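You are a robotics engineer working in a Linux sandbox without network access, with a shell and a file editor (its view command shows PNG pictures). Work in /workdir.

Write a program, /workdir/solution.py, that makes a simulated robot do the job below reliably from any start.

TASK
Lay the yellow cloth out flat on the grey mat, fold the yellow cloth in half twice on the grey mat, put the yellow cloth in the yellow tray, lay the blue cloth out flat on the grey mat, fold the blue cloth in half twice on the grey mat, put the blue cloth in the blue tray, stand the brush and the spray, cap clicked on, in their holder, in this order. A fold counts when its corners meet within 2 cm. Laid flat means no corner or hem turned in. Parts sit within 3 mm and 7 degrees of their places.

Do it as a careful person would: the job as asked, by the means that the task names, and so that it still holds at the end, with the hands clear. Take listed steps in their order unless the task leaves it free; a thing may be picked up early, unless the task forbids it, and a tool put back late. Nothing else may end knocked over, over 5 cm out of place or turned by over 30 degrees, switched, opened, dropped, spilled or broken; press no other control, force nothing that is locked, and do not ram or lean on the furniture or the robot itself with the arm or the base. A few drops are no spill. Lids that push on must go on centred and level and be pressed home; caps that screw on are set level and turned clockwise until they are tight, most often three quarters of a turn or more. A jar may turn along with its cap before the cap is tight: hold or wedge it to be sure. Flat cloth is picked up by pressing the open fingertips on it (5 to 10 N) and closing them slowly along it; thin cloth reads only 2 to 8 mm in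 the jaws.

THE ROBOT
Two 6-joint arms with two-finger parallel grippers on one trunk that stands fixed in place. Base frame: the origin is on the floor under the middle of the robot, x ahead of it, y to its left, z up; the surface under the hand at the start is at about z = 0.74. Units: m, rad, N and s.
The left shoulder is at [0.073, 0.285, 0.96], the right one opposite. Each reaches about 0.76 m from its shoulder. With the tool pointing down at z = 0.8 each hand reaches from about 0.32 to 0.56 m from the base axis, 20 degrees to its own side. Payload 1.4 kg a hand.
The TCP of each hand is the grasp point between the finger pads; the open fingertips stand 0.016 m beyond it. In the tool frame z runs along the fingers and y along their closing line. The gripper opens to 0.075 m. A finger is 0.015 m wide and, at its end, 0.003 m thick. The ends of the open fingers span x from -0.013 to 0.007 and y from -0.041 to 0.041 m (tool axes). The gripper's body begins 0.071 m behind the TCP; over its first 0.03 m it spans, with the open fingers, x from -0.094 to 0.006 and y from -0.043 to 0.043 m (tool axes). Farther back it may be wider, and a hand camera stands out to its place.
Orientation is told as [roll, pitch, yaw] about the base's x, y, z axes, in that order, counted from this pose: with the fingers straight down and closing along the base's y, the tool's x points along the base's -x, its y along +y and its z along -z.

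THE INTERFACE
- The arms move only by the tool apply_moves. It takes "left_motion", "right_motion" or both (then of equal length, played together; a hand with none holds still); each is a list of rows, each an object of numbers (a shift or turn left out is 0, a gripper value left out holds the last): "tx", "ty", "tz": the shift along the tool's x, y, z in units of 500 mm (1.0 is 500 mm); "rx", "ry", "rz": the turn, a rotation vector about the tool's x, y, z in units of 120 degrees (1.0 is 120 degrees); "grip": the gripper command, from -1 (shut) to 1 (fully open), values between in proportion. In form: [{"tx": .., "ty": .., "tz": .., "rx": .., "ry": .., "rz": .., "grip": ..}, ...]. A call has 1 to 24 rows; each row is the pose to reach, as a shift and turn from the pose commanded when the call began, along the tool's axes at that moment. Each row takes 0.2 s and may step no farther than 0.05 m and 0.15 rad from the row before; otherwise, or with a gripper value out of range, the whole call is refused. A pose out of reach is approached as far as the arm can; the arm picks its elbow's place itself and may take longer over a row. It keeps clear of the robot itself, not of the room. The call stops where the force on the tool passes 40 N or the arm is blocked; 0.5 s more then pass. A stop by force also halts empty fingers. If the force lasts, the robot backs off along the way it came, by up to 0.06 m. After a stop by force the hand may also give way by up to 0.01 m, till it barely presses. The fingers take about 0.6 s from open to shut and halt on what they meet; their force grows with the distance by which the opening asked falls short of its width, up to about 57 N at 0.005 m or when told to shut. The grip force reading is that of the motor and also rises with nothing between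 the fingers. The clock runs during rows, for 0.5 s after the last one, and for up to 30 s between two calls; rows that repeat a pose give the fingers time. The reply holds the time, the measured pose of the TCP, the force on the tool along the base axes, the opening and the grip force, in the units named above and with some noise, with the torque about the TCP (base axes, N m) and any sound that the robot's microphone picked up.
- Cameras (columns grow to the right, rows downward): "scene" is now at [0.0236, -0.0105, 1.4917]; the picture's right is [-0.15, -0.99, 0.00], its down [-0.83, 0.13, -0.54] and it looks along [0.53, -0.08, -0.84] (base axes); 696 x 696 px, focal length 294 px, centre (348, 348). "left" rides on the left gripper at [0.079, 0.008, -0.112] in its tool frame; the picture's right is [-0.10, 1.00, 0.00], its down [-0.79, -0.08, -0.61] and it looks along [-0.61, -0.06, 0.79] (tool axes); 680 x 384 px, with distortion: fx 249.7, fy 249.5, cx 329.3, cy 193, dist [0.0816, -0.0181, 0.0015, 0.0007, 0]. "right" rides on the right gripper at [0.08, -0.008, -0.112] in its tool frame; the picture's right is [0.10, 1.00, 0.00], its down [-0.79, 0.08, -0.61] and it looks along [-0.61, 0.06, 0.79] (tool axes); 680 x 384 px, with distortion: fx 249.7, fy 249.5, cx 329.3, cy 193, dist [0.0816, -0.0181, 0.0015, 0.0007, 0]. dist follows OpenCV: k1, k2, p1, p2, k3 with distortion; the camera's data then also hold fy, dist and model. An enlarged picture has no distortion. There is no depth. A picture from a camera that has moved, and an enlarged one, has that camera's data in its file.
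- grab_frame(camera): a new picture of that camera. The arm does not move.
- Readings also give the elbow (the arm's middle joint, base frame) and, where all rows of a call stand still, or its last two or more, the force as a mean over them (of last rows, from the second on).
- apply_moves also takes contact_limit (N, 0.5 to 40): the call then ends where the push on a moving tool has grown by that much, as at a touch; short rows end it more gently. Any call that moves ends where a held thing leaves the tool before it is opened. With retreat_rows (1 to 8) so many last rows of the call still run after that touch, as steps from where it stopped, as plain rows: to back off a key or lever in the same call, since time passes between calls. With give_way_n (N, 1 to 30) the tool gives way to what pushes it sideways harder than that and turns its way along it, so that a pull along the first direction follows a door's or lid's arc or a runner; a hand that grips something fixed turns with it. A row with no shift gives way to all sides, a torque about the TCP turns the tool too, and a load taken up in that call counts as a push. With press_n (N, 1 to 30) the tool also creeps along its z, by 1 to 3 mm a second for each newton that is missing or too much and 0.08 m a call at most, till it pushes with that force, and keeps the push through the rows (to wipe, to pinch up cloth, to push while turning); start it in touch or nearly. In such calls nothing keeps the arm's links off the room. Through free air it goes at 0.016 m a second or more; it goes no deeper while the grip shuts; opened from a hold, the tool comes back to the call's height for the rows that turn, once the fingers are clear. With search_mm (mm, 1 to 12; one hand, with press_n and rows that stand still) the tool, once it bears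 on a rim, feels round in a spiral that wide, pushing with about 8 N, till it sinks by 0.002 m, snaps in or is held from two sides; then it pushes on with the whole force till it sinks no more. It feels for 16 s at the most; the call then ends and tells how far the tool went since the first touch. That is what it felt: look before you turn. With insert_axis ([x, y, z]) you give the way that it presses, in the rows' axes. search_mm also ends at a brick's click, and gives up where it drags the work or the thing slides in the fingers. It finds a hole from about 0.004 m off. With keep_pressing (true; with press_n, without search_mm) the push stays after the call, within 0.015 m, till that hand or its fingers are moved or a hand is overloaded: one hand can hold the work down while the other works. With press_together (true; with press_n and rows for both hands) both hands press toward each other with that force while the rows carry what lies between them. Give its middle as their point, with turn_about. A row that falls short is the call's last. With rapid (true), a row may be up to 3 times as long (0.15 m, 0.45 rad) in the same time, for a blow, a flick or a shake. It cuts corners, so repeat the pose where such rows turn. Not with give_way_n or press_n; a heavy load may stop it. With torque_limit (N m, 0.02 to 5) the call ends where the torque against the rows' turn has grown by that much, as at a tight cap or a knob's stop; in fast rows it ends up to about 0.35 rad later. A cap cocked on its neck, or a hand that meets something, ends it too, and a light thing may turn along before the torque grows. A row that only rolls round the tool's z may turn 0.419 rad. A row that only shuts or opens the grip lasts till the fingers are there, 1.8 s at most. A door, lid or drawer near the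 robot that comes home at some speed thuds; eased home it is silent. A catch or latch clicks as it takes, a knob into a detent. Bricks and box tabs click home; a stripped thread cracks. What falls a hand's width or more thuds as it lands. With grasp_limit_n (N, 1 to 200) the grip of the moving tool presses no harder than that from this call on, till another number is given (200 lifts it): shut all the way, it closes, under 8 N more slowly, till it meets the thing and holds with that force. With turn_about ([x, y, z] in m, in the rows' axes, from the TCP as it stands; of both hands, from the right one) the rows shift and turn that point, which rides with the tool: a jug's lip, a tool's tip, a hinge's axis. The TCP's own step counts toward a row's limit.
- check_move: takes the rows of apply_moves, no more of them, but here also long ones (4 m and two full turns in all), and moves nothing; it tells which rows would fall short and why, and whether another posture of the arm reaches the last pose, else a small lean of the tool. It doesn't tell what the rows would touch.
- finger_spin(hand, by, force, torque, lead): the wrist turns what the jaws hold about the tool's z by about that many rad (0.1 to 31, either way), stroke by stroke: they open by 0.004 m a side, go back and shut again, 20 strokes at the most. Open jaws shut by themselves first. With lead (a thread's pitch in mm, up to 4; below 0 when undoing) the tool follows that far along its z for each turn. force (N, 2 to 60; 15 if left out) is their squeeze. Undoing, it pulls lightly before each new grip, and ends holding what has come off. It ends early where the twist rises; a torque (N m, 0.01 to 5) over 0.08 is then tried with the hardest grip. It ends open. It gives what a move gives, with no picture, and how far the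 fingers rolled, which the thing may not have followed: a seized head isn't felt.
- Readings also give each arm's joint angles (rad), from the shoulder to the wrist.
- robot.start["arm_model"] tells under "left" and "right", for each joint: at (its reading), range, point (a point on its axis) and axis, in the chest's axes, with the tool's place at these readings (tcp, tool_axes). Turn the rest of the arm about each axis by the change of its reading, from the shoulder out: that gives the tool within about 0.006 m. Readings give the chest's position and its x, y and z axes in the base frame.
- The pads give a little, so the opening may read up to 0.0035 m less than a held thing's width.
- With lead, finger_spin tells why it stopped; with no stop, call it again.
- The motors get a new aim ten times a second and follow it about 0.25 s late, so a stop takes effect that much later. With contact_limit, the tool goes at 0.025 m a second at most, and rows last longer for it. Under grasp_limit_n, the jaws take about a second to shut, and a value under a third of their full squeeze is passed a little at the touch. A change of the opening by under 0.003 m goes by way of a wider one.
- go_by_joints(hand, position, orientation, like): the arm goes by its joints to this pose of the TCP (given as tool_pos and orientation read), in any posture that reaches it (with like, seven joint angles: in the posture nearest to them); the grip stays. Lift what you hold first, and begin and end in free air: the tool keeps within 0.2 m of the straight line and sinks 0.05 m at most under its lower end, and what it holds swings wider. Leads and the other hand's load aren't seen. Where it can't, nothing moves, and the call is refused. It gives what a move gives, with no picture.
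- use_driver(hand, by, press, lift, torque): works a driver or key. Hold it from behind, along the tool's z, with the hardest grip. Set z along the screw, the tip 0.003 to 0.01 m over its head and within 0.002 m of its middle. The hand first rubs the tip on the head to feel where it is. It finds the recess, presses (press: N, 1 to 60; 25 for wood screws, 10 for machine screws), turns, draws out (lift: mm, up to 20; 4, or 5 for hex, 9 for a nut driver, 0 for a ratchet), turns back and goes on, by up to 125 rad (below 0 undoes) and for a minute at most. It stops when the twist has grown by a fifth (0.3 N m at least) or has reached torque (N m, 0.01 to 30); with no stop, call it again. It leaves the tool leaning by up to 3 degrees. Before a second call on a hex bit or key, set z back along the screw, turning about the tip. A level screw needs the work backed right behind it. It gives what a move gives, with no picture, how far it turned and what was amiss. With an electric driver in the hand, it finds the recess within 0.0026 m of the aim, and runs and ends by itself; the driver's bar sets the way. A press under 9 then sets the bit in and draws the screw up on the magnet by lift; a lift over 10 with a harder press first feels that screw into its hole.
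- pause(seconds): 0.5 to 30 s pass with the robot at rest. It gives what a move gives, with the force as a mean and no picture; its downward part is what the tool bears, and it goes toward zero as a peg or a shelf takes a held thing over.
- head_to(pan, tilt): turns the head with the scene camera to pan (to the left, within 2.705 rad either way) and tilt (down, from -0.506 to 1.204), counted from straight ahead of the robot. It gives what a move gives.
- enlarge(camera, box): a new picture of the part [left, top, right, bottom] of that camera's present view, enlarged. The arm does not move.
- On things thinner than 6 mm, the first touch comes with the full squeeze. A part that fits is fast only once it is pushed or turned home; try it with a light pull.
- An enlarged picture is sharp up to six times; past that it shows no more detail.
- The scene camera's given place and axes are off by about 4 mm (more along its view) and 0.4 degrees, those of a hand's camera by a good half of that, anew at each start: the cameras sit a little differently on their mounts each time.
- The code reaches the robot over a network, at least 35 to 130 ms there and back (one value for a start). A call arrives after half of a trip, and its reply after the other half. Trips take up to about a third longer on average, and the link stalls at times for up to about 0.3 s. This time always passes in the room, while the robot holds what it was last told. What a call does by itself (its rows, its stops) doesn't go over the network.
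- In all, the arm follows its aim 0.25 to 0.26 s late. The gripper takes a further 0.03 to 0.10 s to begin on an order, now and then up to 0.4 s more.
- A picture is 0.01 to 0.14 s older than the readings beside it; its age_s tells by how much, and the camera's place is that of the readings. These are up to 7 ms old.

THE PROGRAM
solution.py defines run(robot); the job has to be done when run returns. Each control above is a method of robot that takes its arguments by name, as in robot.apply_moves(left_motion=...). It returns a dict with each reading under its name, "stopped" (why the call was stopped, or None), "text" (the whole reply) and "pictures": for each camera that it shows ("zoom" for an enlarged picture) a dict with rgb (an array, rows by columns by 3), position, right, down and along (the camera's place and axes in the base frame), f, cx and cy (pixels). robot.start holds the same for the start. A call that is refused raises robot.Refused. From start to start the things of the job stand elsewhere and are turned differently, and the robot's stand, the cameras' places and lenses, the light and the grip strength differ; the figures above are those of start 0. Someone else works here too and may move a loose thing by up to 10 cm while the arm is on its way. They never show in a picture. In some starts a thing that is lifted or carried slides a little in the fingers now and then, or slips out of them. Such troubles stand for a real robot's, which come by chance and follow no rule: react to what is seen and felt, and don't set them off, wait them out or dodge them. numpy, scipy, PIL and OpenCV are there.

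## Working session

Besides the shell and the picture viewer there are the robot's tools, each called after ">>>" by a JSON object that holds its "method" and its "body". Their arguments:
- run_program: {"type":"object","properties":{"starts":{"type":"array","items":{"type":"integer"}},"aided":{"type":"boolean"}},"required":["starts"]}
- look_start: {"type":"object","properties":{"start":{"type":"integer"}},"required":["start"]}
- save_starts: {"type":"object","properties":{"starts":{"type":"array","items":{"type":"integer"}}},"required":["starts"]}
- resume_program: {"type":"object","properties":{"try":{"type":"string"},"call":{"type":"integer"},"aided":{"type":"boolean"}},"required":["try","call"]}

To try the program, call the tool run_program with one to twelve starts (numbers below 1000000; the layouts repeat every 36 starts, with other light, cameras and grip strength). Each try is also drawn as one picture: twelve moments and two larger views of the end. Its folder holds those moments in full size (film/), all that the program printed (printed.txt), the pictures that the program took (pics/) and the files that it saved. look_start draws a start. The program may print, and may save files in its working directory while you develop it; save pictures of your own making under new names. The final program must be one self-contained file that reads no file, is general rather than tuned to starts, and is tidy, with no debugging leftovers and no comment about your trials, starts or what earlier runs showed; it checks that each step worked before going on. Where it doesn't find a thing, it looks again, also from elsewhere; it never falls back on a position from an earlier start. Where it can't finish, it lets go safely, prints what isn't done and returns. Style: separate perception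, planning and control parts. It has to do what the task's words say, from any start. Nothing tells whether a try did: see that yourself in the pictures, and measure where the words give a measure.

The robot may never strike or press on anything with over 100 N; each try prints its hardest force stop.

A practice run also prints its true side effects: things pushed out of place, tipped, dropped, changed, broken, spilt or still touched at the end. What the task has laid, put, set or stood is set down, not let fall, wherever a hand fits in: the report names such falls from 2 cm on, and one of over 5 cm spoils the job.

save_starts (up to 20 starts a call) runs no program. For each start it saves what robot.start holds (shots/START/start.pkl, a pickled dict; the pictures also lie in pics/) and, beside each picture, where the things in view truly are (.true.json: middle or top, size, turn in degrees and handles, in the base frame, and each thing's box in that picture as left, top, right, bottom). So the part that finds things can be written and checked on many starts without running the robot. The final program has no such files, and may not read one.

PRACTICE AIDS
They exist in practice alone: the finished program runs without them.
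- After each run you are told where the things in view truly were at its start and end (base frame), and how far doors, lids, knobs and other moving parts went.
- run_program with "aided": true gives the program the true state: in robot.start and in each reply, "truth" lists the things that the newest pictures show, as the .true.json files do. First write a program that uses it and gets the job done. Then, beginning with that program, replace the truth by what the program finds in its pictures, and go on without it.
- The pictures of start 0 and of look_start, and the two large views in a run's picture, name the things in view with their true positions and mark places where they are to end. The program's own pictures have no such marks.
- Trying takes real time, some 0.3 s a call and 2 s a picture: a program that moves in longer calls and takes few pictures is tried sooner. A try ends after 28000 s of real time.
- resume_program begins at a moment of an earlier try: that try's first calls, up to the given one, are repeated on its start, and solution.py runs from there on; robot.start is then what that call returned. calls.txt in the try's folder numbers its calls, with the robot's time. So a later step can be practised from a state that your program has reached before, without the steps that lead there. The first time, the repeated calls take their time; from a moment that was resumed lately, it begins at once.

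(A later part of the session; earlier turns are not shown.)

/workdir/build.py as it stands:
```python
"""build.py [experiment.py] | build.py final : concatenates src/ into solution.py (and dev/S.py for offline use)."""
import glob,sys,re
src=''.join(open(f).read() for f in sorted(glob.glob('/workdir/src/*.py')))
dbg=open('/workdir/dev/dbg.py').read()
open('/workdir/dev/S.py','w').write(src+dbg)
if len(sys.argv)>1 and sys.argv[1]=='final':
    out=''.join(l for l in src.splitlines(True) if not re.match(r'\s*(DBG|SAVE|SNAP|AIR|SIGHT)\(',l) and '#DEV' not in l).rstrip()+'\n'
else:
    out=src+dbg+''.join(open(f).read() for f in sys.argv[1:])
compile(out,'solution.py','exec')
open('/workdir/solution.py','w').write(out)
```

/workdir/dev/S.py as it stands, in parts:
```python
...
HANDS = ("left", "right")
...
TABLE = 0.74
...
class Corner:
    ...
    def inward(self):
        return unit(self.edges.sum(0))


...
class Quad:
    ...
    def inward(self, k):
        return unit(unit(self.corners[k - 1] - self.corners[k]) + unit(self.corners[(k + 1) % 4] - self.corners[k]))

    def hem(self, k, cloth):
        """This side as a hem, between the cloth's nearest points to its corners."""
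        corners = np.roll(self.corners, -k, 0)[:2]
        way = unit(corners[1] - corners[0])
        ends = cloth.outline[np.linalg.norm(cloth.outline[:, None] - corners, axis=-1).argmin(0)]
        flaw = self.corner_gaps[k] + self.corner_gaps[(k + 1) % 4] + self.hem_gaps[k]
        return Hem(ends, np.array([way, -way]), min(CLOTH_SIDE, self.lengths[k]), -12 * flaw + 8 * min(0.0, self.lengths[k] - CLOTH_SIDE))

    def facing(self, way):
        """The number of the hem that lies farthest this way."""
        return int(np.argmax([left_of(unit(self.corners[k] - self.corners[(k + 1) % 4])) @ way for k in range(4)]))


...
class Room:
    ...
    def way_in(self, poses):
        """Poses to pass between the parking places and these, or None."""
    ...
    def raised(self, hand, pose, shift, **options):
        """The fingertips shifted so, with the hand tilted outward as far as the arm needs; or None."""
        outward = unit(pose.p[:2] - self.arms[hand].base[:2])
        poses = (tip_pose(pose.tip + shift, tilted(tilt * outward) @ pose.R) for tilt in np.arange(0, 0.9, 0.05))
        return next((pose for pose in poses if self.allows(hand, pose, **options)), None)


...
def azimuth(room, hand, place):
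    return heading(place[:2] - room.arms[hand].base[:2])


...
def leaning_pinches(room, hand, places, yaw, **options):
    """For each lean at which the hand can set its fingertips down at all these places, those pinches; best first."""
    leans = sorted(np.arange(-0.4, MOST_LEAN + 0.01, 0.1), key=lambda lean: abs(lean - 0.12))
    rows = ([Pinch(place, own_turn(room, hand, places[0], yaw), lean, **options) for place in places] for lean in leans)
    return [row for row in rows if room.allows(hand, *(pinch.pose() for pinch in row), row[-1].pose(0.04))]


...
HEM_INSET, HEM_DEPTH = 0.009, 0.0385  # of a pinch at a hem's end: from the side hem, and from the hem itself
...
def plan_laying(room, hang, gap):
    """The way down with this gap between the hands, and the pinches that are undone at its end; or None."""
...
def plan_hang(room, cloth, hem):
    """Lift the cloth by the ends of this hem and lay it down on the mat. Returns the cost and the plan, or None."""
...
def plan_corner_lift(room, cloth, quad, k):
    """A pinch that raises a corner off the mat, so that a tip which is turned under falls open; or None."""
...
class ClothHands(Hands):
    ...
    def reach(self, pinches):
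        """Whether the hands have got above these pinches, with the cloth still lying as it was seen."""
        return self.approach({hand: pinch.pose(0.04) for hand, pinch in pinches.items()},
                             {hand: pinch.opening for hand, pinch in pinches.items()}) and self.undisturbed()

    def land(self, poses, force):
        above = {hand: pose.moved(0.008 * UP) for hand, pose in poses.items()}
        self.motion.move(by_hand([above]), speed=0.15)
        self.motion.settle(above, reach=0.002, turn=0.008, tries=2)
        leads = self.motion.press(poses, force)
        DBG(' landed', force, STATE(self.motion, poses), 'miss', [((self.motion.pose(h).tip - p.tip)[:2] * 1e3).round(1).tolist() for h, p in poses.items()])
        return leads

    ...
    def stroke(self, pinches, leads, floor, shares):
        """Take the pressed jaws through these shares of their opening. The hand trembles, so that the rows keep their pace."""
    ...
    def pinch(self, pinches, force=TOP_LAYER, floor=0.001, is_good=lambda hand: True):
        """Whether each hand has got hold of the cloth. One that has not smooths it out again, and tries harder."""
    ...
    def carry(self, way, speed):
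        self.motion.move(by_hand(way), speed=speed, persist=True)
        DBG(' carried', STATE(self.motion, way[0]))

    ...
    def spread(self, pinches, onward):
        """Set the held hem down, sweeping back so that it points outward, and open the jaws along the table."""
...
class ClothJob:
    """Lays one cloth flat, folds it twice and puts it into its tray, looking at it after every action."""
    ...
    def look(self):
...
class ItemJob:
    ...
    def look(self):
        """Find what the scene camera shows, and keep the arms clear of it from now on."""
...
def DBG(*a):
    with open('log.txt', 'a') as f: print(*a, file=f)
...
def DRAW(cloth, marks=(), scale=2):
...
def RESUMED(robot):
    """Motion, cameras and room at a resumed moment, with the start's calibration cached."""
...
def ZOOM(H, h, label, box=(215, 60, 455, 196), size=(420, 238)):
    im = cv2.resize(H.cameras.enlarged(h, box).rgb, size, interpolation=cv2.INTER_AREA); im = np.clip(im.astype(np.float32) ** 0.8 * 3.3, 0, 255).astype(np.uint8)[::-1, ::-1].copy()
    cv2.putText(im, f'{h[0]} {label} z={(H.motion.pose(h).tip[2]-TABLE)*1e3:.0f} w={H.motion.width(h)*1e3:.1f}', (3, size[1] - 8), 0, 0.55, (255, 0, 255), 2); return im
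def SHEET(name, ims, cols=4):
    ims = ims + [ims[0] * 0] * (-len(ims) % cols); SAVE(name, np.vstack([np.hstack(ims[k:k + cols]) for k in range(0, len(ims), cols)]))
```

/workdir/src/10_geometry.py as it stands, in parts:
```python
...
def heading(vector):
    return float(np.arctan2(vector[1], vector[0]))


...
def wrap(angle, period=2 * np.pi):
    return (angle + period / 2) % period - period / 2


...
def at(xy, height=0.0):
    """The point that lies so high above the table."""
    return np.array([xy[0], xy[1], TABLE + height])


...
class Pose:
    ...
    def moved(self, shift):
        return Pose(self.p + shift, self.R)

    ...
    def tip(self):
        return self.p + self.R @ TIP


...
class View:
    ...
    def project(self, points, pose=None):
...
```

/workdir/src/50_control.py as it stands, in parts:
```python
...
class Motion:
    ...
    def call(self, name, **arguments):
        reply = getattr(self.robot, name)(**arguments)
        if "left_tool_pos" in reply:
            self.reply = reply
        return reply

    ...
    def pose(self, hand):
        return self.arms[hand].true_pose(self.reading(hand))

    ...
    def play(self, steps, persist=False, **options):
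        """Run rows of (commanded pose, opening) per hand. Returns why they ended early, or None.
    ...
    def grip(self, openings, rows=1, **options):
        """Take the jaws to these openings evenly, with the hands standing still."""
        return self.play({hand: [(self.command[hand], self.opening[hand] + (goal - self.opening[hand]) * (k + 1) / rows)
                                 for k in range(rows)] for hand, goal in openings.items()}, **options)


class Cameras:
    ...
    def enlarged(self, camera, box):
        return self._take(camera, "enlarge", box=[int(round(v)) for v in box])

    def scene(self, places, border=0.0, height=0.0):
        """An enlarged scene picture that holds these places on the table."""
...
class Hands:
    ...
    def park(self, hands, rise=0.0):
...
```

View /tmp/a.png

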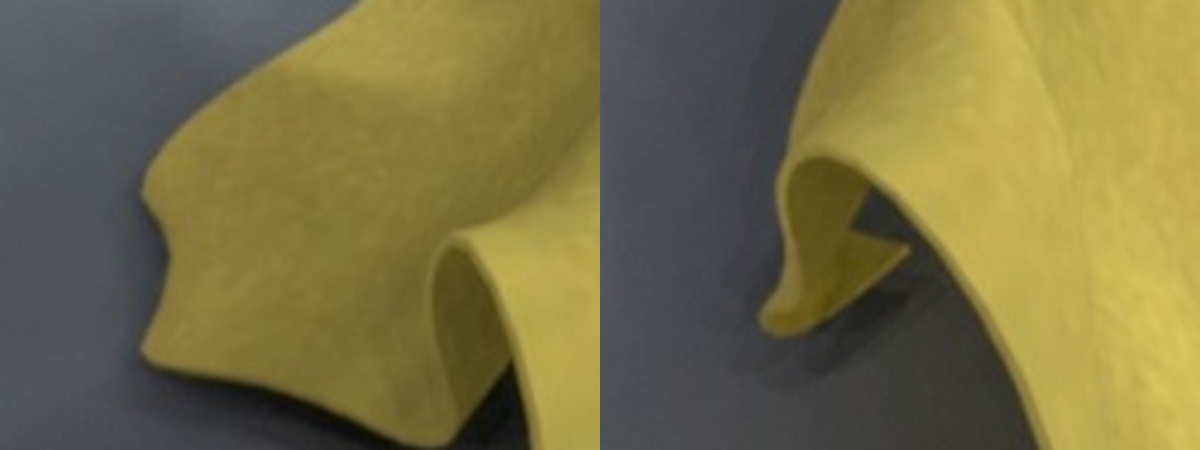

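```bash
cd /workdir; cat > dev/e20.py <<'E'
def DEV_HOOK(job): pass
def run(robot):
    try:
        m, c, room = RESUMED(robot)
        job = ClothJob(m, c, room, 'yellow', 1); job.look(); H = job.hands; q = job.quad
        k = int(q.corner_gaps.argmax()); corner, inward = q.corners[k], q.inward(k); DBG('corner', corner, inward)
        plan = plan_corner_lift(room, job.cloth, q, k); (hand, pinch), = plan.items()
        pinch.anchor = 0.0; pinch.opening = 0.042; pinch.place = corner + (0.032 + 0.021) * inward
        DBG(plan); ims = []; box = (200, 40, 470, 192)
        H.pinch(plan, 9.0); ims.append(ZOOM(H, hand, 'closed', box))
        for z in (0.02, 0.04, 0.06, 0.09):
            H.carry([{hand: pinch.pose(z, 0.0)}], 0.08); ims.append(ZOOM(H, hand, 'up', box))
        m.call('pause', seconds=2); ims.append(ZOOM(H, hand, 'waited', box))
        for z, back in ((0.045, -0.02), (0.03, -0.005), (0.015, 0.012), (0.008, 0.025)):
            H.carry([{hand: pinch.pose(z, 0.0).moved(np.r_[back * inward, 0])}], 0.06); ims.append(ZOOM(H, hand, 'down', box))
        m.grip({hand: 0.03}); ims.append(ZOOM(H, hand, 'open', box))
        H.park([hand], 0.04); job.look(); ims.append(cv2.resize(DRAW(job.cloth), (420, 238)))
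        SHEET('lifted', ims, 4)
    except Exception:
        import traceback; DBG(traceback.format_exc())
E
python3 build.py dev/e20.py; python3 -c "import solution"
```

```text
(no output)
```

>>> {"method": "resume_program", "body": {"try": "034_start2", "call": 89}}

```text
start 2: the program ran to its end; ended at 155 s after 38 calls; force stops 0; side effects: none; picture: runs/036_start2/film.png
truly, at the start (base frame, m): yellow cloth middle [0.459, 0.367, 0.754]; grey mat top [0.533, 0.11, 0.74], turned -90.0 degrees; yellow tray top [0.673, 0.382, 0.744], turned -90.0 degrees; blue cloth middle [0.456, -0.201, 0.755]; blue tray top [0.673, -0.162, 0.744], turned -90.0 degrees; screen spray middle [0.468, -0.334, 0.786], turned -16.0 degrees; dust brush middle [0.409, -0.401, 0.787], turned -177.0 degrees; spray cap middle [0.392, -0.275, 0.754], turned 106.0 degrees; blue tray middle [0.673, -0.162, 0.75], turned -90.0 degrees
truly, at the end (base frame, m): yellow cloth middle [0.535, 0.116, 0.743]; grey mat top [0.533, 0.11, 0.74], turned -90.0 degrees; yellow tray top [0.673, 0.382, 0.744], turned -90.0 degrees; blue cloth middle [0.456, -0.201, 0.755]; blue tray top [0.673, -0.162, 0.744], turned -90.0 degrees; screen spray middle [0.468, -0.334, 0.786], turned -16.0 degrees; dust brush middle [0.409, -0.401, 0.787], turned -177.0 degrees; spray cap middle [0.392, -0.275, 0.754], turned 106.0 degrees
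```

```bash
cd /workdir; cat runs/036_start2/log.txt; cp runs/036_start2/d*_lifted.jpg /tmp/a.jpg
```

```text
/workdir/runs/036_start2 Square(middle=array([0.5372, 0.1072]), yaw=0.0) [#5 t=125.9 real=5]
 TRAY yellow [0.142 0.273] 1.0
SEEN yellow heap d002 A=639 len [257, 255, 249, 252] cgap [1, 3, 0, 16] hgap 2 tips [1.0, 1.0, 1.0, 0.0] over -17 [#7 t=125.9 real=9]
corner [0.6397 0.222 ] [-0.6821 -0.7313]
{'left': Pinch(place=array([0.6036, 0.1832]), yaw=-0.7505942594145846, lean=np.float64(0.3999999999999998), opening=0.042, anchor=0.0, roll=0.0)}
 landed 9.0 l [0.602 0.185] z=1.0 tilt=-0.1 w=41.3 g=0 F=[ 2. -1. 13.] t=133.3 #12 miss [[-1.2, 1.4]]
 closed l [0.609 0.184] z=1.1 tilt=0.5 w=1.7 g=55 F=[ 0.  0. 13.] t=136.1 #13
 carried l [0.599 0.185] z=10.3 tilt=-0.6 w=1.7 g=55 F=[-0.  1. -2.] t=138.0 #15
 carried l [0.603 0.184] z=35.2 tilt=-0.2 w=1.7 g=55 F=[12. -3. -2.] t=139.1 #17
 carried l [0.603 0.184] z=55.6 tilt=-0.0 w=1.7 g=55 F=[ 2. -0. -2.] t=140.2 #19
 carried l [0.602 0.184] z=80.5 tilt=-0.4 w=1.7 g=55 F=[ 0. -0. -3.] t=141.3 #21
 carried l [0.618 0.198] z=47.9 tilt=0.3 w=1.7 g=55 F=[-17.   1.  -0.] t=145.7 #25
 carried l [0.605 0.188] z=23.3 tilt=-0.2 w=1.7 g=55 F=[13. -1. -1.] t=146.8 #27
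 carried l [0.594 0.176] z=10.5 tilt=-0.1 w=1.7 g=55 F=[10. -1. -1.] t=147.8 #29
 carried l [0.589 0.167] z=8.1 tilt=0.4 w=1.7 g=55 F=[ 8. -0. -1.] t=148.9 #31
SEEN yellow heap d004 A=586 len [256, 209, 248, 273] cgap [4, 2, 24, 18] hgap 26 tips [1.0, 1.0, 0.0, 0.0] over -32 [#38 t=155.0 real=93]
```

View /tmp/a.jpg

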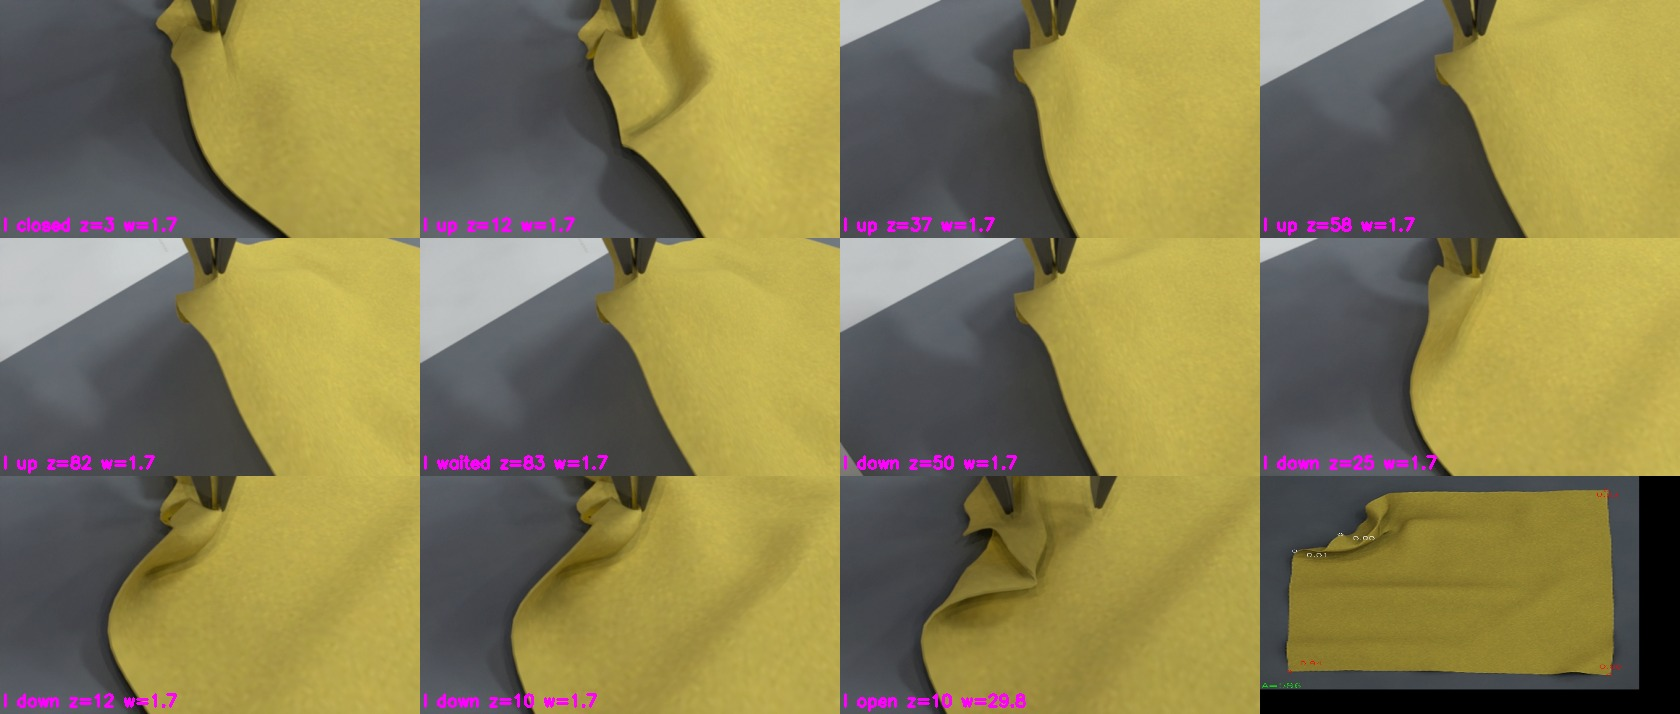

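```bash
cd /workdir; grep -n "SEEN\| hem \|landed" runs/034_start2/log.txt | cut -c1-150 | sed -n 3,40p; python3 dev/seq.py /tmp/a.png 034 2 '.' 200 8 >/dev/null 2>&1; cat dev/seq.py | head -30
```

```text
14:SEEN yellow drag d005 A=595 len [260, 245, 230, 249] cgap [2, 19, 7, 16] hgap 8 tips [1.0, 0.0, 0.9, 0.0] over 27 [#51 t=64.7 real=165]
16: hem [[0.339, 0.089], [0.542, -0.039]] 0.7 inf None
17: landed 4.0 l [0.656 0.156] z=3.3 tilt=0.0 w=0.0 g=42 F=[ 4. -0.  5.] | r [ 0.55  -0.022] z=1.8 tilt=-0.1 w=0.0 g=38 F=[-0. -1.  7.] t=73.8 #57 mis
19:SEEN yellow shift d007 A=611 len [260, 250, 229, 253] cgap [1, 8, 2, 15] hgap 5 tips [1.0, 0.9, 1.0, 0.0] over -8 [#63 t=83.2 real=210]
21: hem [[0.374, 0.032], [0.611, -0.053]] 1.47 5.05 (np.float64(-1.0), 1.0)
22: hem [[0.611, -0.053], [0.679, 0.193]] 1.17 inf None
23: landed 7.0 l [0.396 0.066] z=0.7 tilt=0.1 w=42.3 g=0 F=[-3.  2. 11.] | r [ 0.61  -0.013] z=1.8 tilt=-0.0 w=42.3 g=0 F=[5. 4. 7.] t=97.2 #69 miss [
32:SEEN yellow hang d012 A=637 len [256, 252, 249, 254] cgap [1, 4, 1, 16] hgap 2 tips [1.0, 0.9, 1.0, 0.0] over -14 [#89 t=121.7 real=332]
34: landed 7.0 l [0.587 0.166] z=1.1 tilt=-0.3 w=49.5 g=0 F=[-8.  2. 10.] t=128.7 #94 miss [[-1.5, 0.4]]
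37: landed 4.0 l [0.583 0.159] z=1.9 tilt=-0.3 w=1.6 g=55 F=[-4.  1.  7.] t=135.4 #99 miss [[-1.3, 0.9]]
39:SEEN yellow corner_lift d014 A=637 len [251, 255, 251, 254] cgap [5, 1, 16, 1] hgap 4 tips [0.8, 1.0, 0.0, 1.0] over -30 [#104 t=141.8 real=385]
41: landed 4.0 l [0.648 0.211] z=3.7 tilt=0.3 w=0.0 g=42 F=[-2.  0.  4.] | r [0.48  0.061] z=1.2 tilt=-0.0 w=0.0 g=41 F=[ 1. -0.  6.] t=150.5 #110 mis
43:SEEN yellow corner_pull d016 A=610 len [249, 247, 245, 246] cgap [7, 1, 12, 1] hgap 6 tips [0.8, 1.0, 0.0, 0.9] over -31 [#116 t=158.7 real=426]
45: landed 7.0 l [0.624 0.196] z=2.5 tilt=0.2 w=50.2 g=0 F=[6. 0. 7.] t=166.4 #122 miss [[-1.8, 1.8]]
48: landed 4.0 l [0.623 0.186] z=2.4 tilt=0.0 w=1.8 g=55 F=[-4.  0.  7.] t=173.2 #127 miss [[1.5, -0.2]]
50:SEEN yellow corner_lift d018 A=620 len [249, 254, 248, 247] cgap [6, 2, 18, 2] hgap 2 tips [0.8, 1.0, 0.0, 0.9] over -2 [#132 t=179.6 real=482]
52: hem [[0.426, 0.023], [0.675, -0.003]] 1.01 inf None
53: hem [[0.456, 0.266], [0.426, 0.023]] 0.64 0.12 (np.float64(-1.0), 1.0)
54: landed 7.0 l [0.493 0.253] z=0.3 tilt=-0.1 w=41.6 g=0 F=[-1. -1.  9.] | r [0.465 0.027] z=0.2 tilt=0.1 w=42.6 g=0 F=[ 3.  0. 11.] t=187.7 #136 mis
63:SEEN yellow hang d023 A=587 len [239, 252, 222, 256] cgap [19, 1, 15, 3] hgap 22 tips [0.0, 1.0, 0.0, 0.0] over -34 [#156 t=211.8 real=606]
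65: hem [[0.653, -0.028], [0.665, 0.206]] 0.71 inf None
66: hem [[0.405, -0.004], [0.653, -0.028]] 0.56 inf None
67: hem [[0.665, 0.206], [0.408, 0.222]] -0.11 4.73 (np.float64(-1.0), 1.0)
68: hem [[0.653, -0.028], [0.637, 0.227]] -0.12 inf None
69: hem [[0.65, -0.028], [0.654, 0.212]] -0.24 inf None
70: hem [[0.408, 0.222], [0.405, -0.004]] -0.32 0.31 (np.float64(-1.0), 1.0)
71: landed 7.0 l [0.44  0.214] z=0.3 tilt=-0.2 w=42.2 g=0 F=[-4.  2.  9.] | r [ 0.442 -0.005] z=1.1 tilt=-0.0 w=41.9 g=0 F=[4. 2. 6.] t=222.6 #162 mis
80:SEEN yellow hang d028 A=623 len [241, 252, 254, 253] cgap [10, 0, 14, 2] hgap 4 tips [1.0, 1.0, 0.0, 1.0] over -20 [#183 t=251.6 real=746]
82: landed 4.0 l [ 0.425 -0.02 ] z=2.7 tilt=0.1 w=0.1 g=42 F=[ 3. -2.  2.] | r [ 0.64  -0.026] z=2.4 tilt=0.0 w=0.0 g=41 F=[-9. -5.  8.] t=260.4 #189 
84:SEEN yellow stretch d030 A=625 len [248, 252, 252, 249] cgap [8, 1, 14, 2] hgap 4 tips [1.0, 1.0, 0.0, 1.0] over -21 [#195 t=268.4 real=787]
86: landed 7.0 l [0.613 0.168] z=1.5 tilt=-0.0 w=50.4 g=0 F=[ 1.  1. 11.] t=274.8 #199 miss [[0.2, 0.9]]
89: landed 4.0 l [0.609 0.159] z=2.9 tilt=-0.1 w=1.6 g=55 F=[-1.  1.  4.] t=282.9 #205 miss [[-1.0, 0.7]]
91:SEEN yellow corner_lift d032 A=627 len [247, 258, 249, 250] cgap [8, 1, 17, 2] hgap 4 tips [1.0, 1.0, 0.0, 1.0] over -18 [#210 t=289.3 real=845]
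93: landed 4.0 l [0.674 0.208] z=3.6 tilt=-0.1 w=0.2 g=40 F=[ 5. -0.  3.] | r [0.5  0.07] z=1.5 tilt=-0.2 w=0.0 g=41 F=[5. 3. 8.] t=298.2 #216 miss [[
95:SEEN yellow corner_pull d034 A=599 len [245, 245, 240, 248] cgap [11, 0, 10, 2] hgap 7 tips [1.0, 1.0, 0.0, 0.9] over -3 [#222 t=306.6 real=886]
98: hem [[0.42, 0.014], [0.67, -0.014]] 0.79 inf None
99: hem [[0.67, -0.014], [0.706, 0.213]] 0.68 inf None
100: landed 7.0 l [0.647 0.189] z=2.5 tilt=0.2 w=50.1 g=0 F=[-5.  0.  8.] t=320.4 #228 miss [[-1.5, -0.3]]
"""seq.py out run starts pattern width maxcols: one row per start."""
import sys,glob,re
from PIL import Image,ImageDraw
out,run,starts,pat,w,mc=sys.argv[1:7]; w=int(w); mc=int(mc); rows=[]
for s in starts.split(','):
    fs=[f for f in sorted(glob.glob(f'/workdir/runs/{run}_start{s}/d*.jpg')) if re.search(pat,f.split('/')[-1])]
    rows+=[(s,fs[k:k+mc]) for k in range(0,len(fs),mc)]
W=Image.new('RGB',(w*max(len(f) for _,f in rows),w*len(rows)))
for r,(s,fs) in enumerate(rows):
    for c,f in enumerate(fs):
        i=Image.open(f).convert('RGB'); k=w/max(i.size); i=i.resize((int(i.size[0]*k),int(i.size[1]*k)),Image.LANCZOS); ImageDraw.Draw(i).text((2,1),s+' '+f.split('/')[-1][1:-4],fill=(255,80,255)); W.paste(i,(c*w,r*w))
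W.save(out)
```

```bash
cd /workdir; cat > dev/e20.py <<'E'
def DEV_HOOK(job): pass
def run(robot):
    try:
        m, c, room = RESUMED(robot)
        job = ClothJob(m, c, room, 'yellow', 1); job.look(); H = job.hands; q = job.quad
        k = int(q.corner_gaps.argmax()); corner, inward = q.corners[k], q.inward(k); DBG('corner', corner, inward)
        plan = plan_corner_lift(room, job.cloth, q, k); (hand, pinch), = plan.items()
        pinch.anchor = 0.0; pinch.opening = 0.042; pinch.place = corner + (0.06 + 0.021) * inward
        DBG(plan); ims = []; box = (200, 40, 470, 192)
        H.pinch(plan, 9.0); ims.append(ZOOM(H, hand, 'closed', box))
        for z in (0.04, 0.06, 0.08, 0.11):
            H.carry([{hand: pinch.pose(z, 0.0)}], 0.08); ims.append(ZOOM(H, hand, 'up', box))
        m.call('pause', seconds=2); ims.append(ZOOM(H, hand, 'waited', box))
        for z, back in ((0.07, -0.02), (0.05, -0.015), (0.03, 0.0), (0.01, 0.025)):
            H.carry([{hand: pinch.pose(z, 0.0).moved(np.r_[back * inward, 0])}], 0.06); ims.append(ZOOM(H, hand, 'down', box))
        m.grip({hand: 0.03}); ims.append(ZOOM(H, hand, 'open', box))
        H.park([hand], 0.04); job.look(); ims.append(cv2.resize(DRAW(job.cloth), (420, 238)))
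        SHEET('lifted', ims, 4)
    except Exception:
        import traceback; DBG(traceback.format_exc())
E
python3 build.py dev/e20.py; python3 -c "import solution"
```

```text
(no output)
```

>>> {"method": "resume_program", "body": {"try": "034_start2", "call": 89}}

```text
start 2: the program ran to its end; ended at 156 s after 39 calls; force stops 0; side effects: none; picture: runs/037_start2/film.png
truly, at the start (base frame, m): yellow cloth middle [0.459, 0.367, 0.754]; grey mat top [0.533, 0.11, 0.74], turned -90.0 degrees; yellow tray top [0.673, 0.382, 0.744], turned -90.0 degrees; blue cloth middle [0.456, -0.201, 0.755]; blue tray top [0.673, -0.162, 0.744], turned -90.0 degrees; screen spray middle [0.468, -0.334, 0.786], turned -16.0 degrees; dust brush middle [0.409, -0.401, 0.787], turned -177.0 degrees; spray cap middle [0.392, -0.275, 0.754], turned 106.0 degrees; blue tray middle [0.673, -0.162, 0.75], turned -90.0 degrees
truly, at the end (base frame, m): yellow cloth middle [0.544, 0.131, 0.745]; grey mat top [0.533, 0.11, 0.74], turned -90.0 degrees; yellow tray top [0.673, 0.382, 0.744], turned -90.0 degrees; blue cloth middle [0.456, -0.201, 0.755]; blue tray top [0.673, -0.162, 0.744], turned -90.0 degrees; screen spray middle [0.468, -0.334, 0.786], turned -16.0 degrees; dust brush middle [0.409, -0.401, 0.787], turned -177.0 degrees; spray cap middle [0.392, -0.275, 0.754], turned 106.0 degrees
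```

```bash
cd /workdir; tail -3 runs/037_start2/log.txt; cp runs/037_start2/d*_lifted.jpg /tmp/a.jpg
```

```text
 carried l [0.582 0.163] z=26.1 tilt=-0.3 w=2.0 g=20 F=[ 4. -0.  1.] t=148.8 #30
 carried l [0.567 0.145] z=6.2 tilt=-0.1 w=2.0 g=20 F=[ 6. -0. -1.] t=150.1 #32
SEEN yellow heap d004 A=481 len [273, 207, 177, 280] cgap [10, 17, 18, 18] hgap 21 tips [1.0, 0.0, 0.0, 0.0] over -12 [#39 t=155.7 real=87]
```

View /tmp/a.jpg

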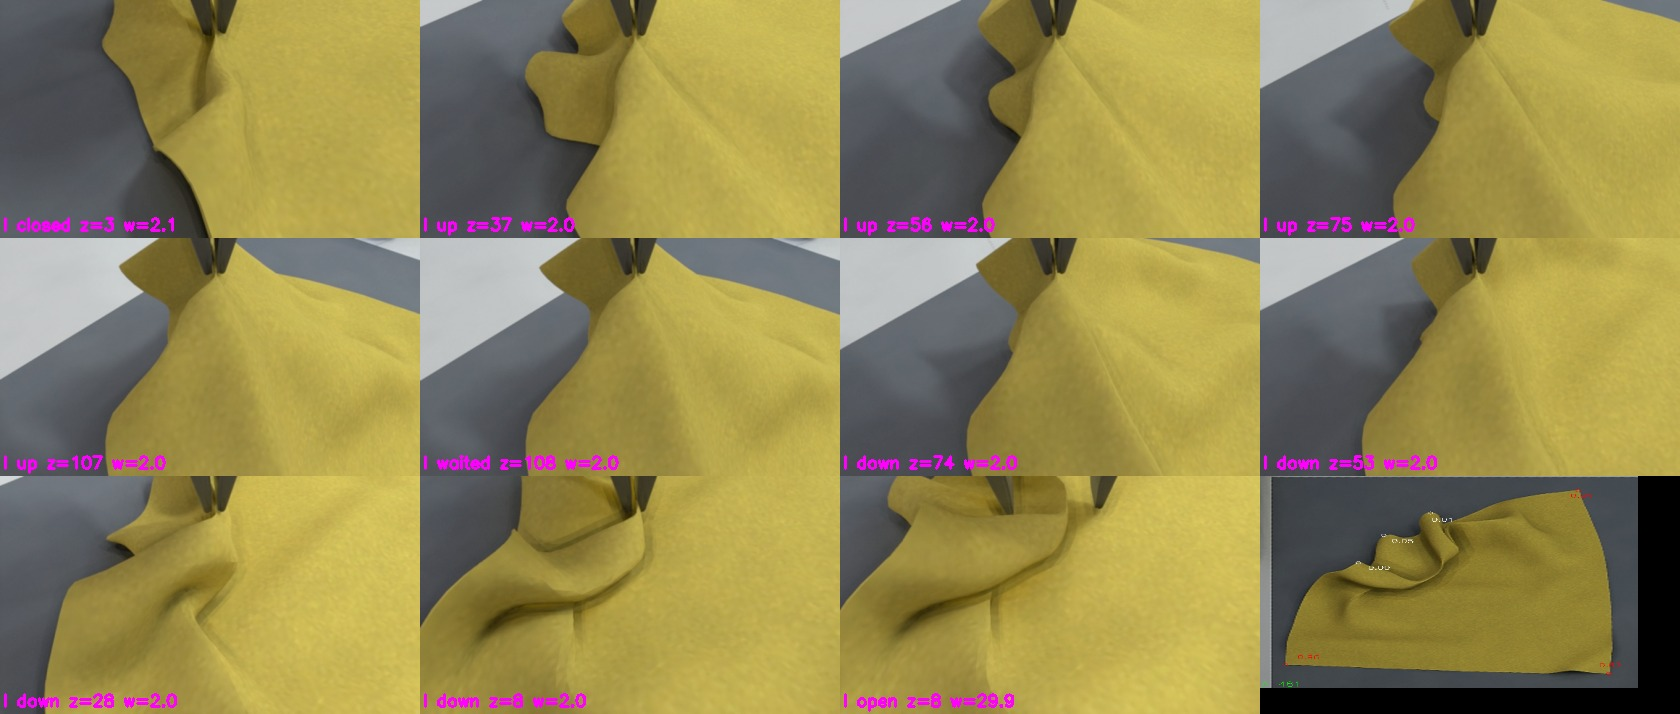

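```bash
cd /workdir; cat > dev/e20.py <<'E'
def DEV_HOOK(job): pass
def run(robot):
    global HEM_DEPTH
    try:
        m, c, room = RESUMED(robot)
        job = ClothJob(m, c, room, 'yellow', 1); job.look(); H = job.hands; q = job.quad
        plan = plan_hang(room, job.cloth, q.hem(q.facing(np.array([-1.0, 0])), job.cloth))[1]
        ims = []
        def pic(label, p=None):
            p = m.pose('left').tip - [0, 0, 0.17] if p is None else p
            px = c.wide['scene'].project(p); im = c.enlarged('scene', [*(px - 58), *(px + 58)]).rgb[198:498, 148:548]
            im = np.clip(im.astype(np.float32) ** 0.8 * 3.3, 0, 255).astype(np.uint8)
            cv2.putText(im, f"{label} z={(m.pose('left').tip[2] - TABLE) * 1e3:.0f}", (3, 290), 0, 0.6, (255, 0, 255), 2); ims.append(im)
        H.pinch(plan.pinches)
        H.carry(plan.way[:-1], 0.18); pic('rise', at(q.corners[int(q.corner_gaps.argmax())], 0.01))
        H.carry(plan.way[-1:], 0.18); pic('top'); m.call('pause', seconds=1.5); pic('waited')
        up = {h: room.raised(h, p, [0, 0, 0.04]) for h, p in plan.way[-1].items()}
        H.carry([up], 0.1); pic('higher')
        for label, d in (('shake x', [0.03, 0, 0]), ('shake X', [0.06, 0, 0]), ('shake z', [0, 0, 0.035])):
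            d = np.array(d); base = dict(m.command)
            m.play({h: [(base[h].moved(s * d), 0.0) for s in (-1, 0.5, -1, 0.5, -1, 0, 0, 0, 0)] for h in HANDS}, rapid=True, persist=True); pic(label)
        gap = min(plan.gap + 0.004, H.gap() - 0.002)
        way, pinches = plan_laying(room, plan, gap) or plan_laying(room, plan, plan.gap)
        H.carry(way, 0.16); H.spread(pinches, plan.onward); H.park(HANDS, 0.05)
        job.look(); ims.append(cv2.resize(DRAW(job.cloth), (400, 300)))
        SHEET('lifted', ims, 4)
    except Exception:
        import traceback; DBG(traceback.format_exc())
E
python3 build.py dev/e20.py; python3 -c "import solution"
```

```text
(no output)
```

>>> {"method": "resume_program", "body": {"try": "034_start2", "call": 89}}

```text
start 2: the program ran to its end; ended at 183 s after 44 calls; force stops 0; side effects: none; picture: runs/038_start2/film.png
truly, at the start (base frame, m): yellow cloth middle [0.459, 0.367, 0.754]; grey mat top [0.533, 0.11, 0.74], turned -90.0 degrees; yellow tray top [0.673, 0.382, 0.744], turned -90.0 degrees; blue cloth middle [0.456, -0.201, 0.755]; blue tray top [0.673, -0.162, 0.744], turned -90.0 degrees; screen spray middle [0.468, -0.334, 0.786], turned -16.0 degrees; dust brush middle [0.409, -0.401, 0.787], turned -177.0 degrees; spray cap middle [0.392, -0.275, 0.754], turned 106.0 degrees; blue tray middle [0.673, -0.162, 0.75], turned -90.0 degrees
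truly, at the end (base frame, m): yellow cloth middle [0.494, 0.063, 0.744]; grey mat top [0.533, 0.11, 0.74], turned -90.0 degrees; yellow tray top [0.673, 0.382, 0.744], turned -90.0 degrees; blue cloth middle [0.456, -0.201, 0.755]; blue tray top [0.673, -0.162, 0.744], turned -90.0 degrees; screen spray middle [0.468, -0.334, 0.786], turned -16.0 degrees; dust brush middle [0.409, -0.401, 0.787], turned -177.0 degrees; spray cap middle [0.392, -0.275, 0.754], turned 106.0 degrees
```

```bash
cd /workdir; tail -9 runs/038_start2/log.txt; cp runs/038_start2/d*_lifted.jpg /tmp/a.jpg
```

```text
 carried l [0.64  0.214] z=220.2 tilt=31.2 w=2.4 g=9 F=[-3. -0. -2.] | r [ 0.642 -0.028] z=217.1 tilt=-35.8 w=1.9 g=5 F=[ 0.  1. -1.] t=152.4 #19
 carried l [0.745 0.217] z=219.4 tilt=47.0 w=2.4 g=9 F=[-12.   1.  -2.] | r [ 0.745 -0.024] z=218.9 tilt=-47.4 w=1.9 g=6 F=[-12.  -5.   0.] t=153.7 #21
 carried l [0.747 0.216] z=258.0 tilt=48.7 w=2.4 g=10 F=[ 5. -1. -1.] | r [ 0.747 -0.025] z=254.7 tilt=-48.3 w=1.8 g=6 F=[ 3.  2. -2.] t=157.2 #25
 carried l [0.543 0.212] z=62.3 tilt=0.4 w=2.4 g=10 F=[ 1.  1. -0.] | r [ 0.543 -0.023] z=59.5 tilt=-10.1 w=1.9 g=6 F=[-7. -4. -0.] t=168.2 #33
 carried l [0.474 0.212] z=25.0 tilt=5.4 w=2.4 g=9 F=[ 8. -2. -2.] | r [ 0.475 -0.024] z=23.6 tilt=-5.2 w=1.9 g=5 F=[5. 4. 0.] t=169.6 #34
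 pressed l [0.49  0.212] z=1.5 tilt=5.9 w=2.4 g=9 F=[ 0. -1.  3.] | r [ 0.491 -0.021] z=1.4 tilt=-5.8 w=1.9 g=6 F=[-3. -2.  7.] t=173.6 #38
 spread l [0.462 0.212] z=4.1 tilt=8.8 w=50.1 g=0 F=[ 5. -1.  0.] | r [ 0.47 -0.02] z=5.0 tilt=-9.0 w=49.8 g=0 F=[6. 2. 7.] t=176.6 #39 [20, 28]
 extended [1, -3]
SEEN yellow heap d004 A=495 len [165, 257, 232, 256] cgap [6, 3, 6, 10] hgap 6 tips [0.2, 1.0, 0.4, 1.0] over 42 [#44 t=182.3 real=164]
```

View /tmp/a.jpg

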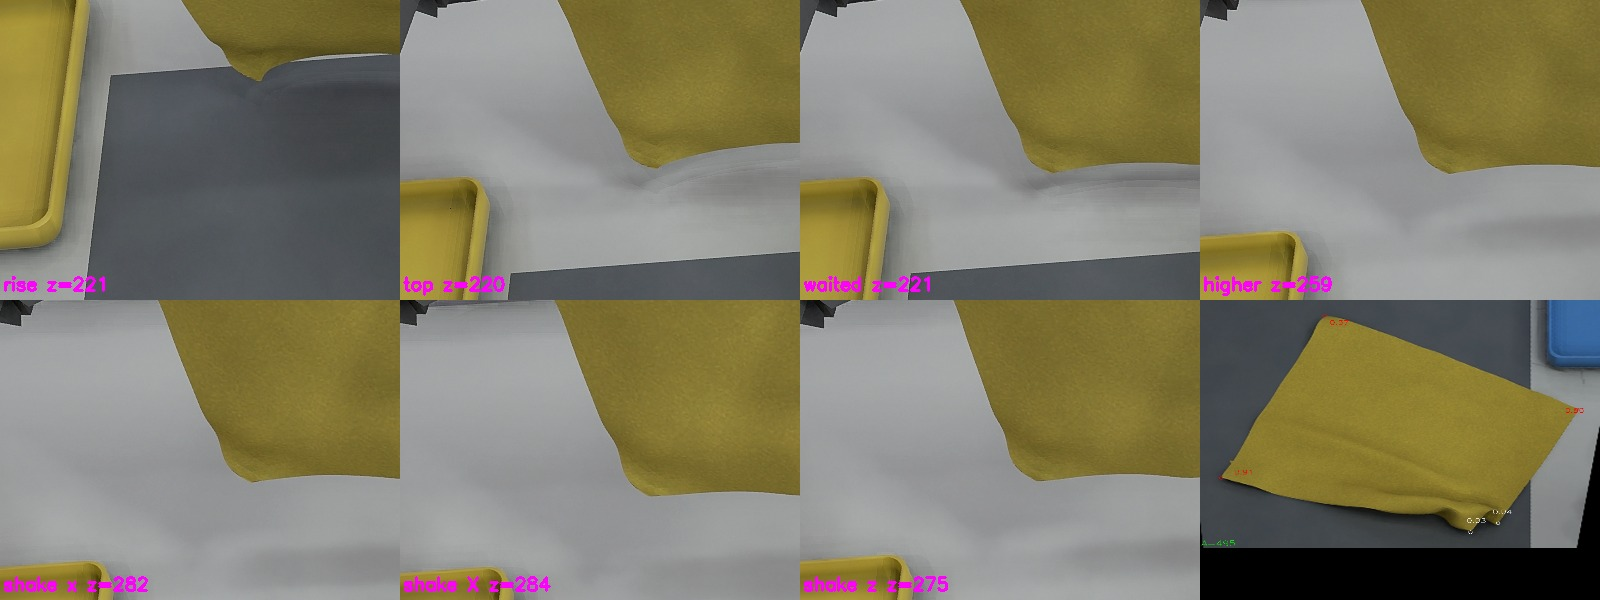

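```bash
cd /workdir; cat > dev/e20.py <<'E'
def DEV_HOOK(job): pass
BOX = (215, 60, 455, 196)
def near(room, place, yaws, opening, anchor=0.0):
    o = [(abs(wrap(p.yaw - azimuth(room, h, place))) + 2 * abs(p.lean - 0.1), h, p) for h in HANDS for y in yaws for p, in leaning_pinches(room, h, [place], y, opening=opening, anchor=anchor)]
    return next((h, p) for _, h, p in sorted(o, key=lambda x: x[0]) if room.way_in({h: p.pose(0.04)}) is not None)
def corner_pic(job, corner):
    v = job.cameras.scene(corner, 0.03); px = v.project(at(corner)).astype(int)
    return cv2.resize(v.rgb[max(px[1] - 60, 0):px[1] + 110, max(px[0] - 120, 0):px[0] + 180], (420, 238))
def across(job, corner, inward, ims, depth=0.03, opening=0.042):
    H, m = job.hands, job.hands.motion
    hand, pinch = near(job.room, corner + depth * inward, heading(inward) + np.array([0, np.pi]), opening); plan = {hand: pinch}; DBG(plan)
    H.reach(plan); leads = H.land({hand: pinch.pose(0.001)}, 8.0); ims.append(ZOOM(H, hand, 'landed', BOX))
    H.stroke(plan, leads, 0.001, H.SHUT); ims.append(ZOOM(H, hand, 'closed', BOX))
    H.carry([{hand: pinch.pose(0.03, 0.0)}], 0.08); ims.append(ZOOM(H, hand, 'up', BOX))
    leads = H.land({hand: pinch.pose(0.001, 0.0)}, 4.0); ims.append(ZOOM(H, hand, 'down', BOX))
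    H.stroke(plan, leads, 0.001, H.OPEN); ims.append(ZOOM(H, hand, 'opened', BOX))
    H.park([hand], 0.04)
def run(robot):
    try:
        m, c, room = RESUMED(robot)
        job = ClothJob(m, c, room, 'yellow', 1); job.look(); q = job.quad; ims = []
        for depth in (0.03, 0.022):
            q = job.quad; k = int(np.argmax(q.corners @ [1, 1])); corner, inward = q.corners[k], q.inward(k)
            across(job, corner, inward, ims, depth, 0.042 if depth > 0.025 else 0.034)
            job.look(); ims.append(corner_pic(job, corner))
        SHEET('lifted', ims, 3)
    except Exception:
        import traceback; DBG(traceback.format_exc())
E
python3 build.py dev/e20.py; python3 -c "import solution"
```

```text
(no output)
```

>>> {"method": "resume_program", "body": {"try": "034_start2", "call": 89}}

```text
start 2: the program ran to its end; ended at 148 s after 28 calls; force stops 0; side effects: none; picture: runs/039_start2/film.png
truly, at the start (base frame, m): yellow cloth middle [0.459, 0.367, 0.754]; grey mat top [0.533, 0.11, 0.74], turned -90.0 degrees; yellow tray top [0.673, 0.382, 0.744], turned -90.0 degrees; blue cloth middle [0.456, -0.201, 0.755]; blue tray top [0.673, -0.162, 0.744], turned -90.0 degrees; screen spray middle [0.468, -0.334, 0.786], turned -16.0 degrees; dust brush middle [0.409, -0.401, 0.787], turned -177.0 degrees; spray cap middle [0.392, -0.275, 0.754], turned 106.0 degrees; blue tray middle [0.673, -0.162, 0.75], turned -90.0 degrees
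truly, at the end (base frame, m): yellow cloth middle [0.529, 0.105, 0.741]; grey mat top [0.533, 0.11, 0.74], turned -90.0 degrees; yellow tray top [0.673, 0.382, 0.744], turned -90.0 degrees; blue cloth middle [0.456, -0.201, 0.755]; blue tray top [0.673, -0.162, 0.744], turned -90.0 degrees; screen spray middle [0.468, -0.334, 0.786], turned -16.0 degrees; dust brush middle [0.409, -0.401, 0.787], turned -177.0 degrees; spray cap middle [0.392, -0.275, 0.754], turned 106.0 degrees
```

```bash
cd /workdir; tail -12 runs/039_start2/log.txt; cp runs/039_start2/d*_lifted.jpg /tmp/a.jpg
```

```text
SEEN yellow heap d004 A=631 len [255, 242, 253, 258] cgap [3, 1, 12, 2] hgap 4 tips [1.0, 1.0, 0.1, 1.0] over -35 [#27 t=147.1 real=49]
Traceback (most recent call last):
  File "solution.py", line 2792, in run
    across(job, corner, inward, ims, depth, 0.042 if depth > 0.025 else 0.034)
    ~~~~~~^^^^^^^^^^^^^^^^^^^^^^^^^^^^^^^^^^^^^^^^^^^^^^^^^^^^^^^^^^^^^^^^^^^^
  File "solution.py", line 2779, in across
    hand, pinch = near(job.room, corner + depth * inward, heading(inward) + np.array([0, np.pi]), opening); plan = {hand: pinch}; DBG(plan)
                  ~~~~^^^^^^^^^^^^^^^^^^^^^^^^^^^^^^^^^^^^^^^^^^^^^^^^^^^^^^^^^^^^^^^^^^^^^^^^^^^^^^^^^^^^
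  File "solution.py", line 2773, in near
    return next((h, p) for _, h, p in sorted(o, key=lambda x: x[0]) if room.way_in({h: p.pose(0.04)}) is not None)
StopIteration
cp: cannot stat 'runs/039_start2/d*_lifted.jpg': No such file or directory
```

View /tmp/a.jpg

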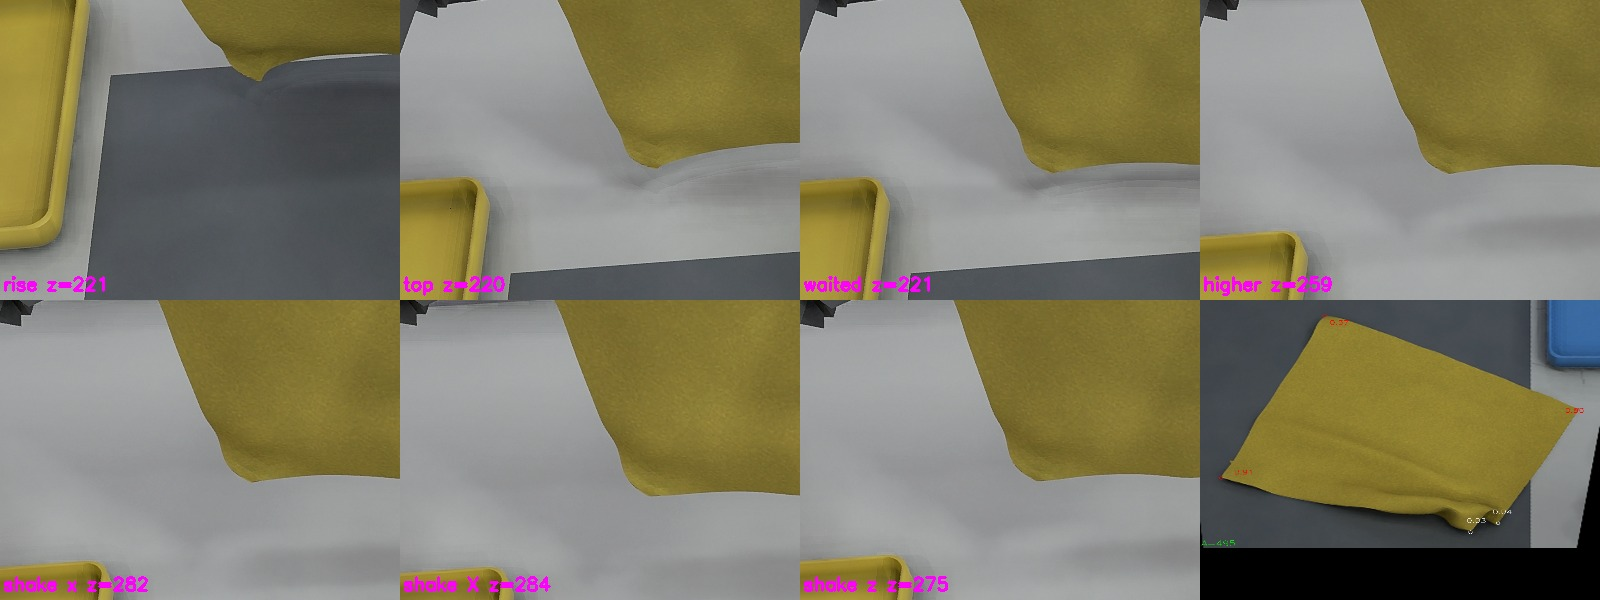

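```bash
cd /workdir; tail -22 runs/039_start2/log.txt | head -11; python3 - <<'E'
import cv2,glob,numpy as np
fs=sorted(glob.glob('runs/039_start2/pics/*zoom*.png')); ims=[cv2.imread(f) for f in fs]
h=[i for i in ims if i.shape[0]<500][-5:]
h=[cv2.resize(np.clip(i.astype(np.float32)**.8*3.3,0,255).astype(np.uint8)[::-1,::-1],(480,272)) for i in h]
d=cv2.imread('runs/039_start2/d004_heap.jpg')[:272,:480]
cv2.imwrite('/tmp/a.jpg',np.vstack([np.hstack(h[:3]),np.hstack(h[3:]+[d])]))
E
```

```text
/workdir/runs/039_start2 Square(middle=array([0.5372, 0.1072]), yaw=0.0) [#5 t=125.9 real=5]
 TRAY yellow [0.142 0.273] 1.0
SEEN yellow heap d002 A=639 len [257, 255, 249, 252] cgap [1, 3, 0, 16] hgap 2 tips [1.0, 1.0, 1.0, 0.0] over -17 [#7 t=125.9 real=8]
{'left': Pinch(place=array([0.6193, 0.2   ]), yaw=np.float64(0.8201894435892358), lean=np.float64(0.6999999999999996), opening=0.042, anchor=0.0, roll=0.0)}
 landed 8.0 l [0.617 0.198] z=2.2 tilt=0.2 w=41.5 g=0 F=[ 4. -1.  8.] t=133.9 #13 miss [[-2.5, -1.9]]
   ! 17 apply_moves stopped in row 5 (left hand): the held thing left the tool; the commanded pose is now the measured one []
 carried l [0.614 0.202] z=16.1 tilt=1.1 w=1.0 g=0 F=[-9.  3.  1.] t=138.4 #17
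 landed 4.0 l [0.621 0.2  ] z=2.7 tilt=0.0 w=1.0 g=0 F=[ 7. -4.  6.] t=140.5 #20 miss [[1.6, -0.4]]
SEEN yellow heap d004 A=631 len [255, 242, 253, 258] cgap [3, 1, 12, 2] hgap 4 tips [1.0, 1.0, 0.1, 1.0] over -35 [#27 t=147.1 real=49]
Traceback (most recent call last):
  File "solution.py", line 2792, in run
```

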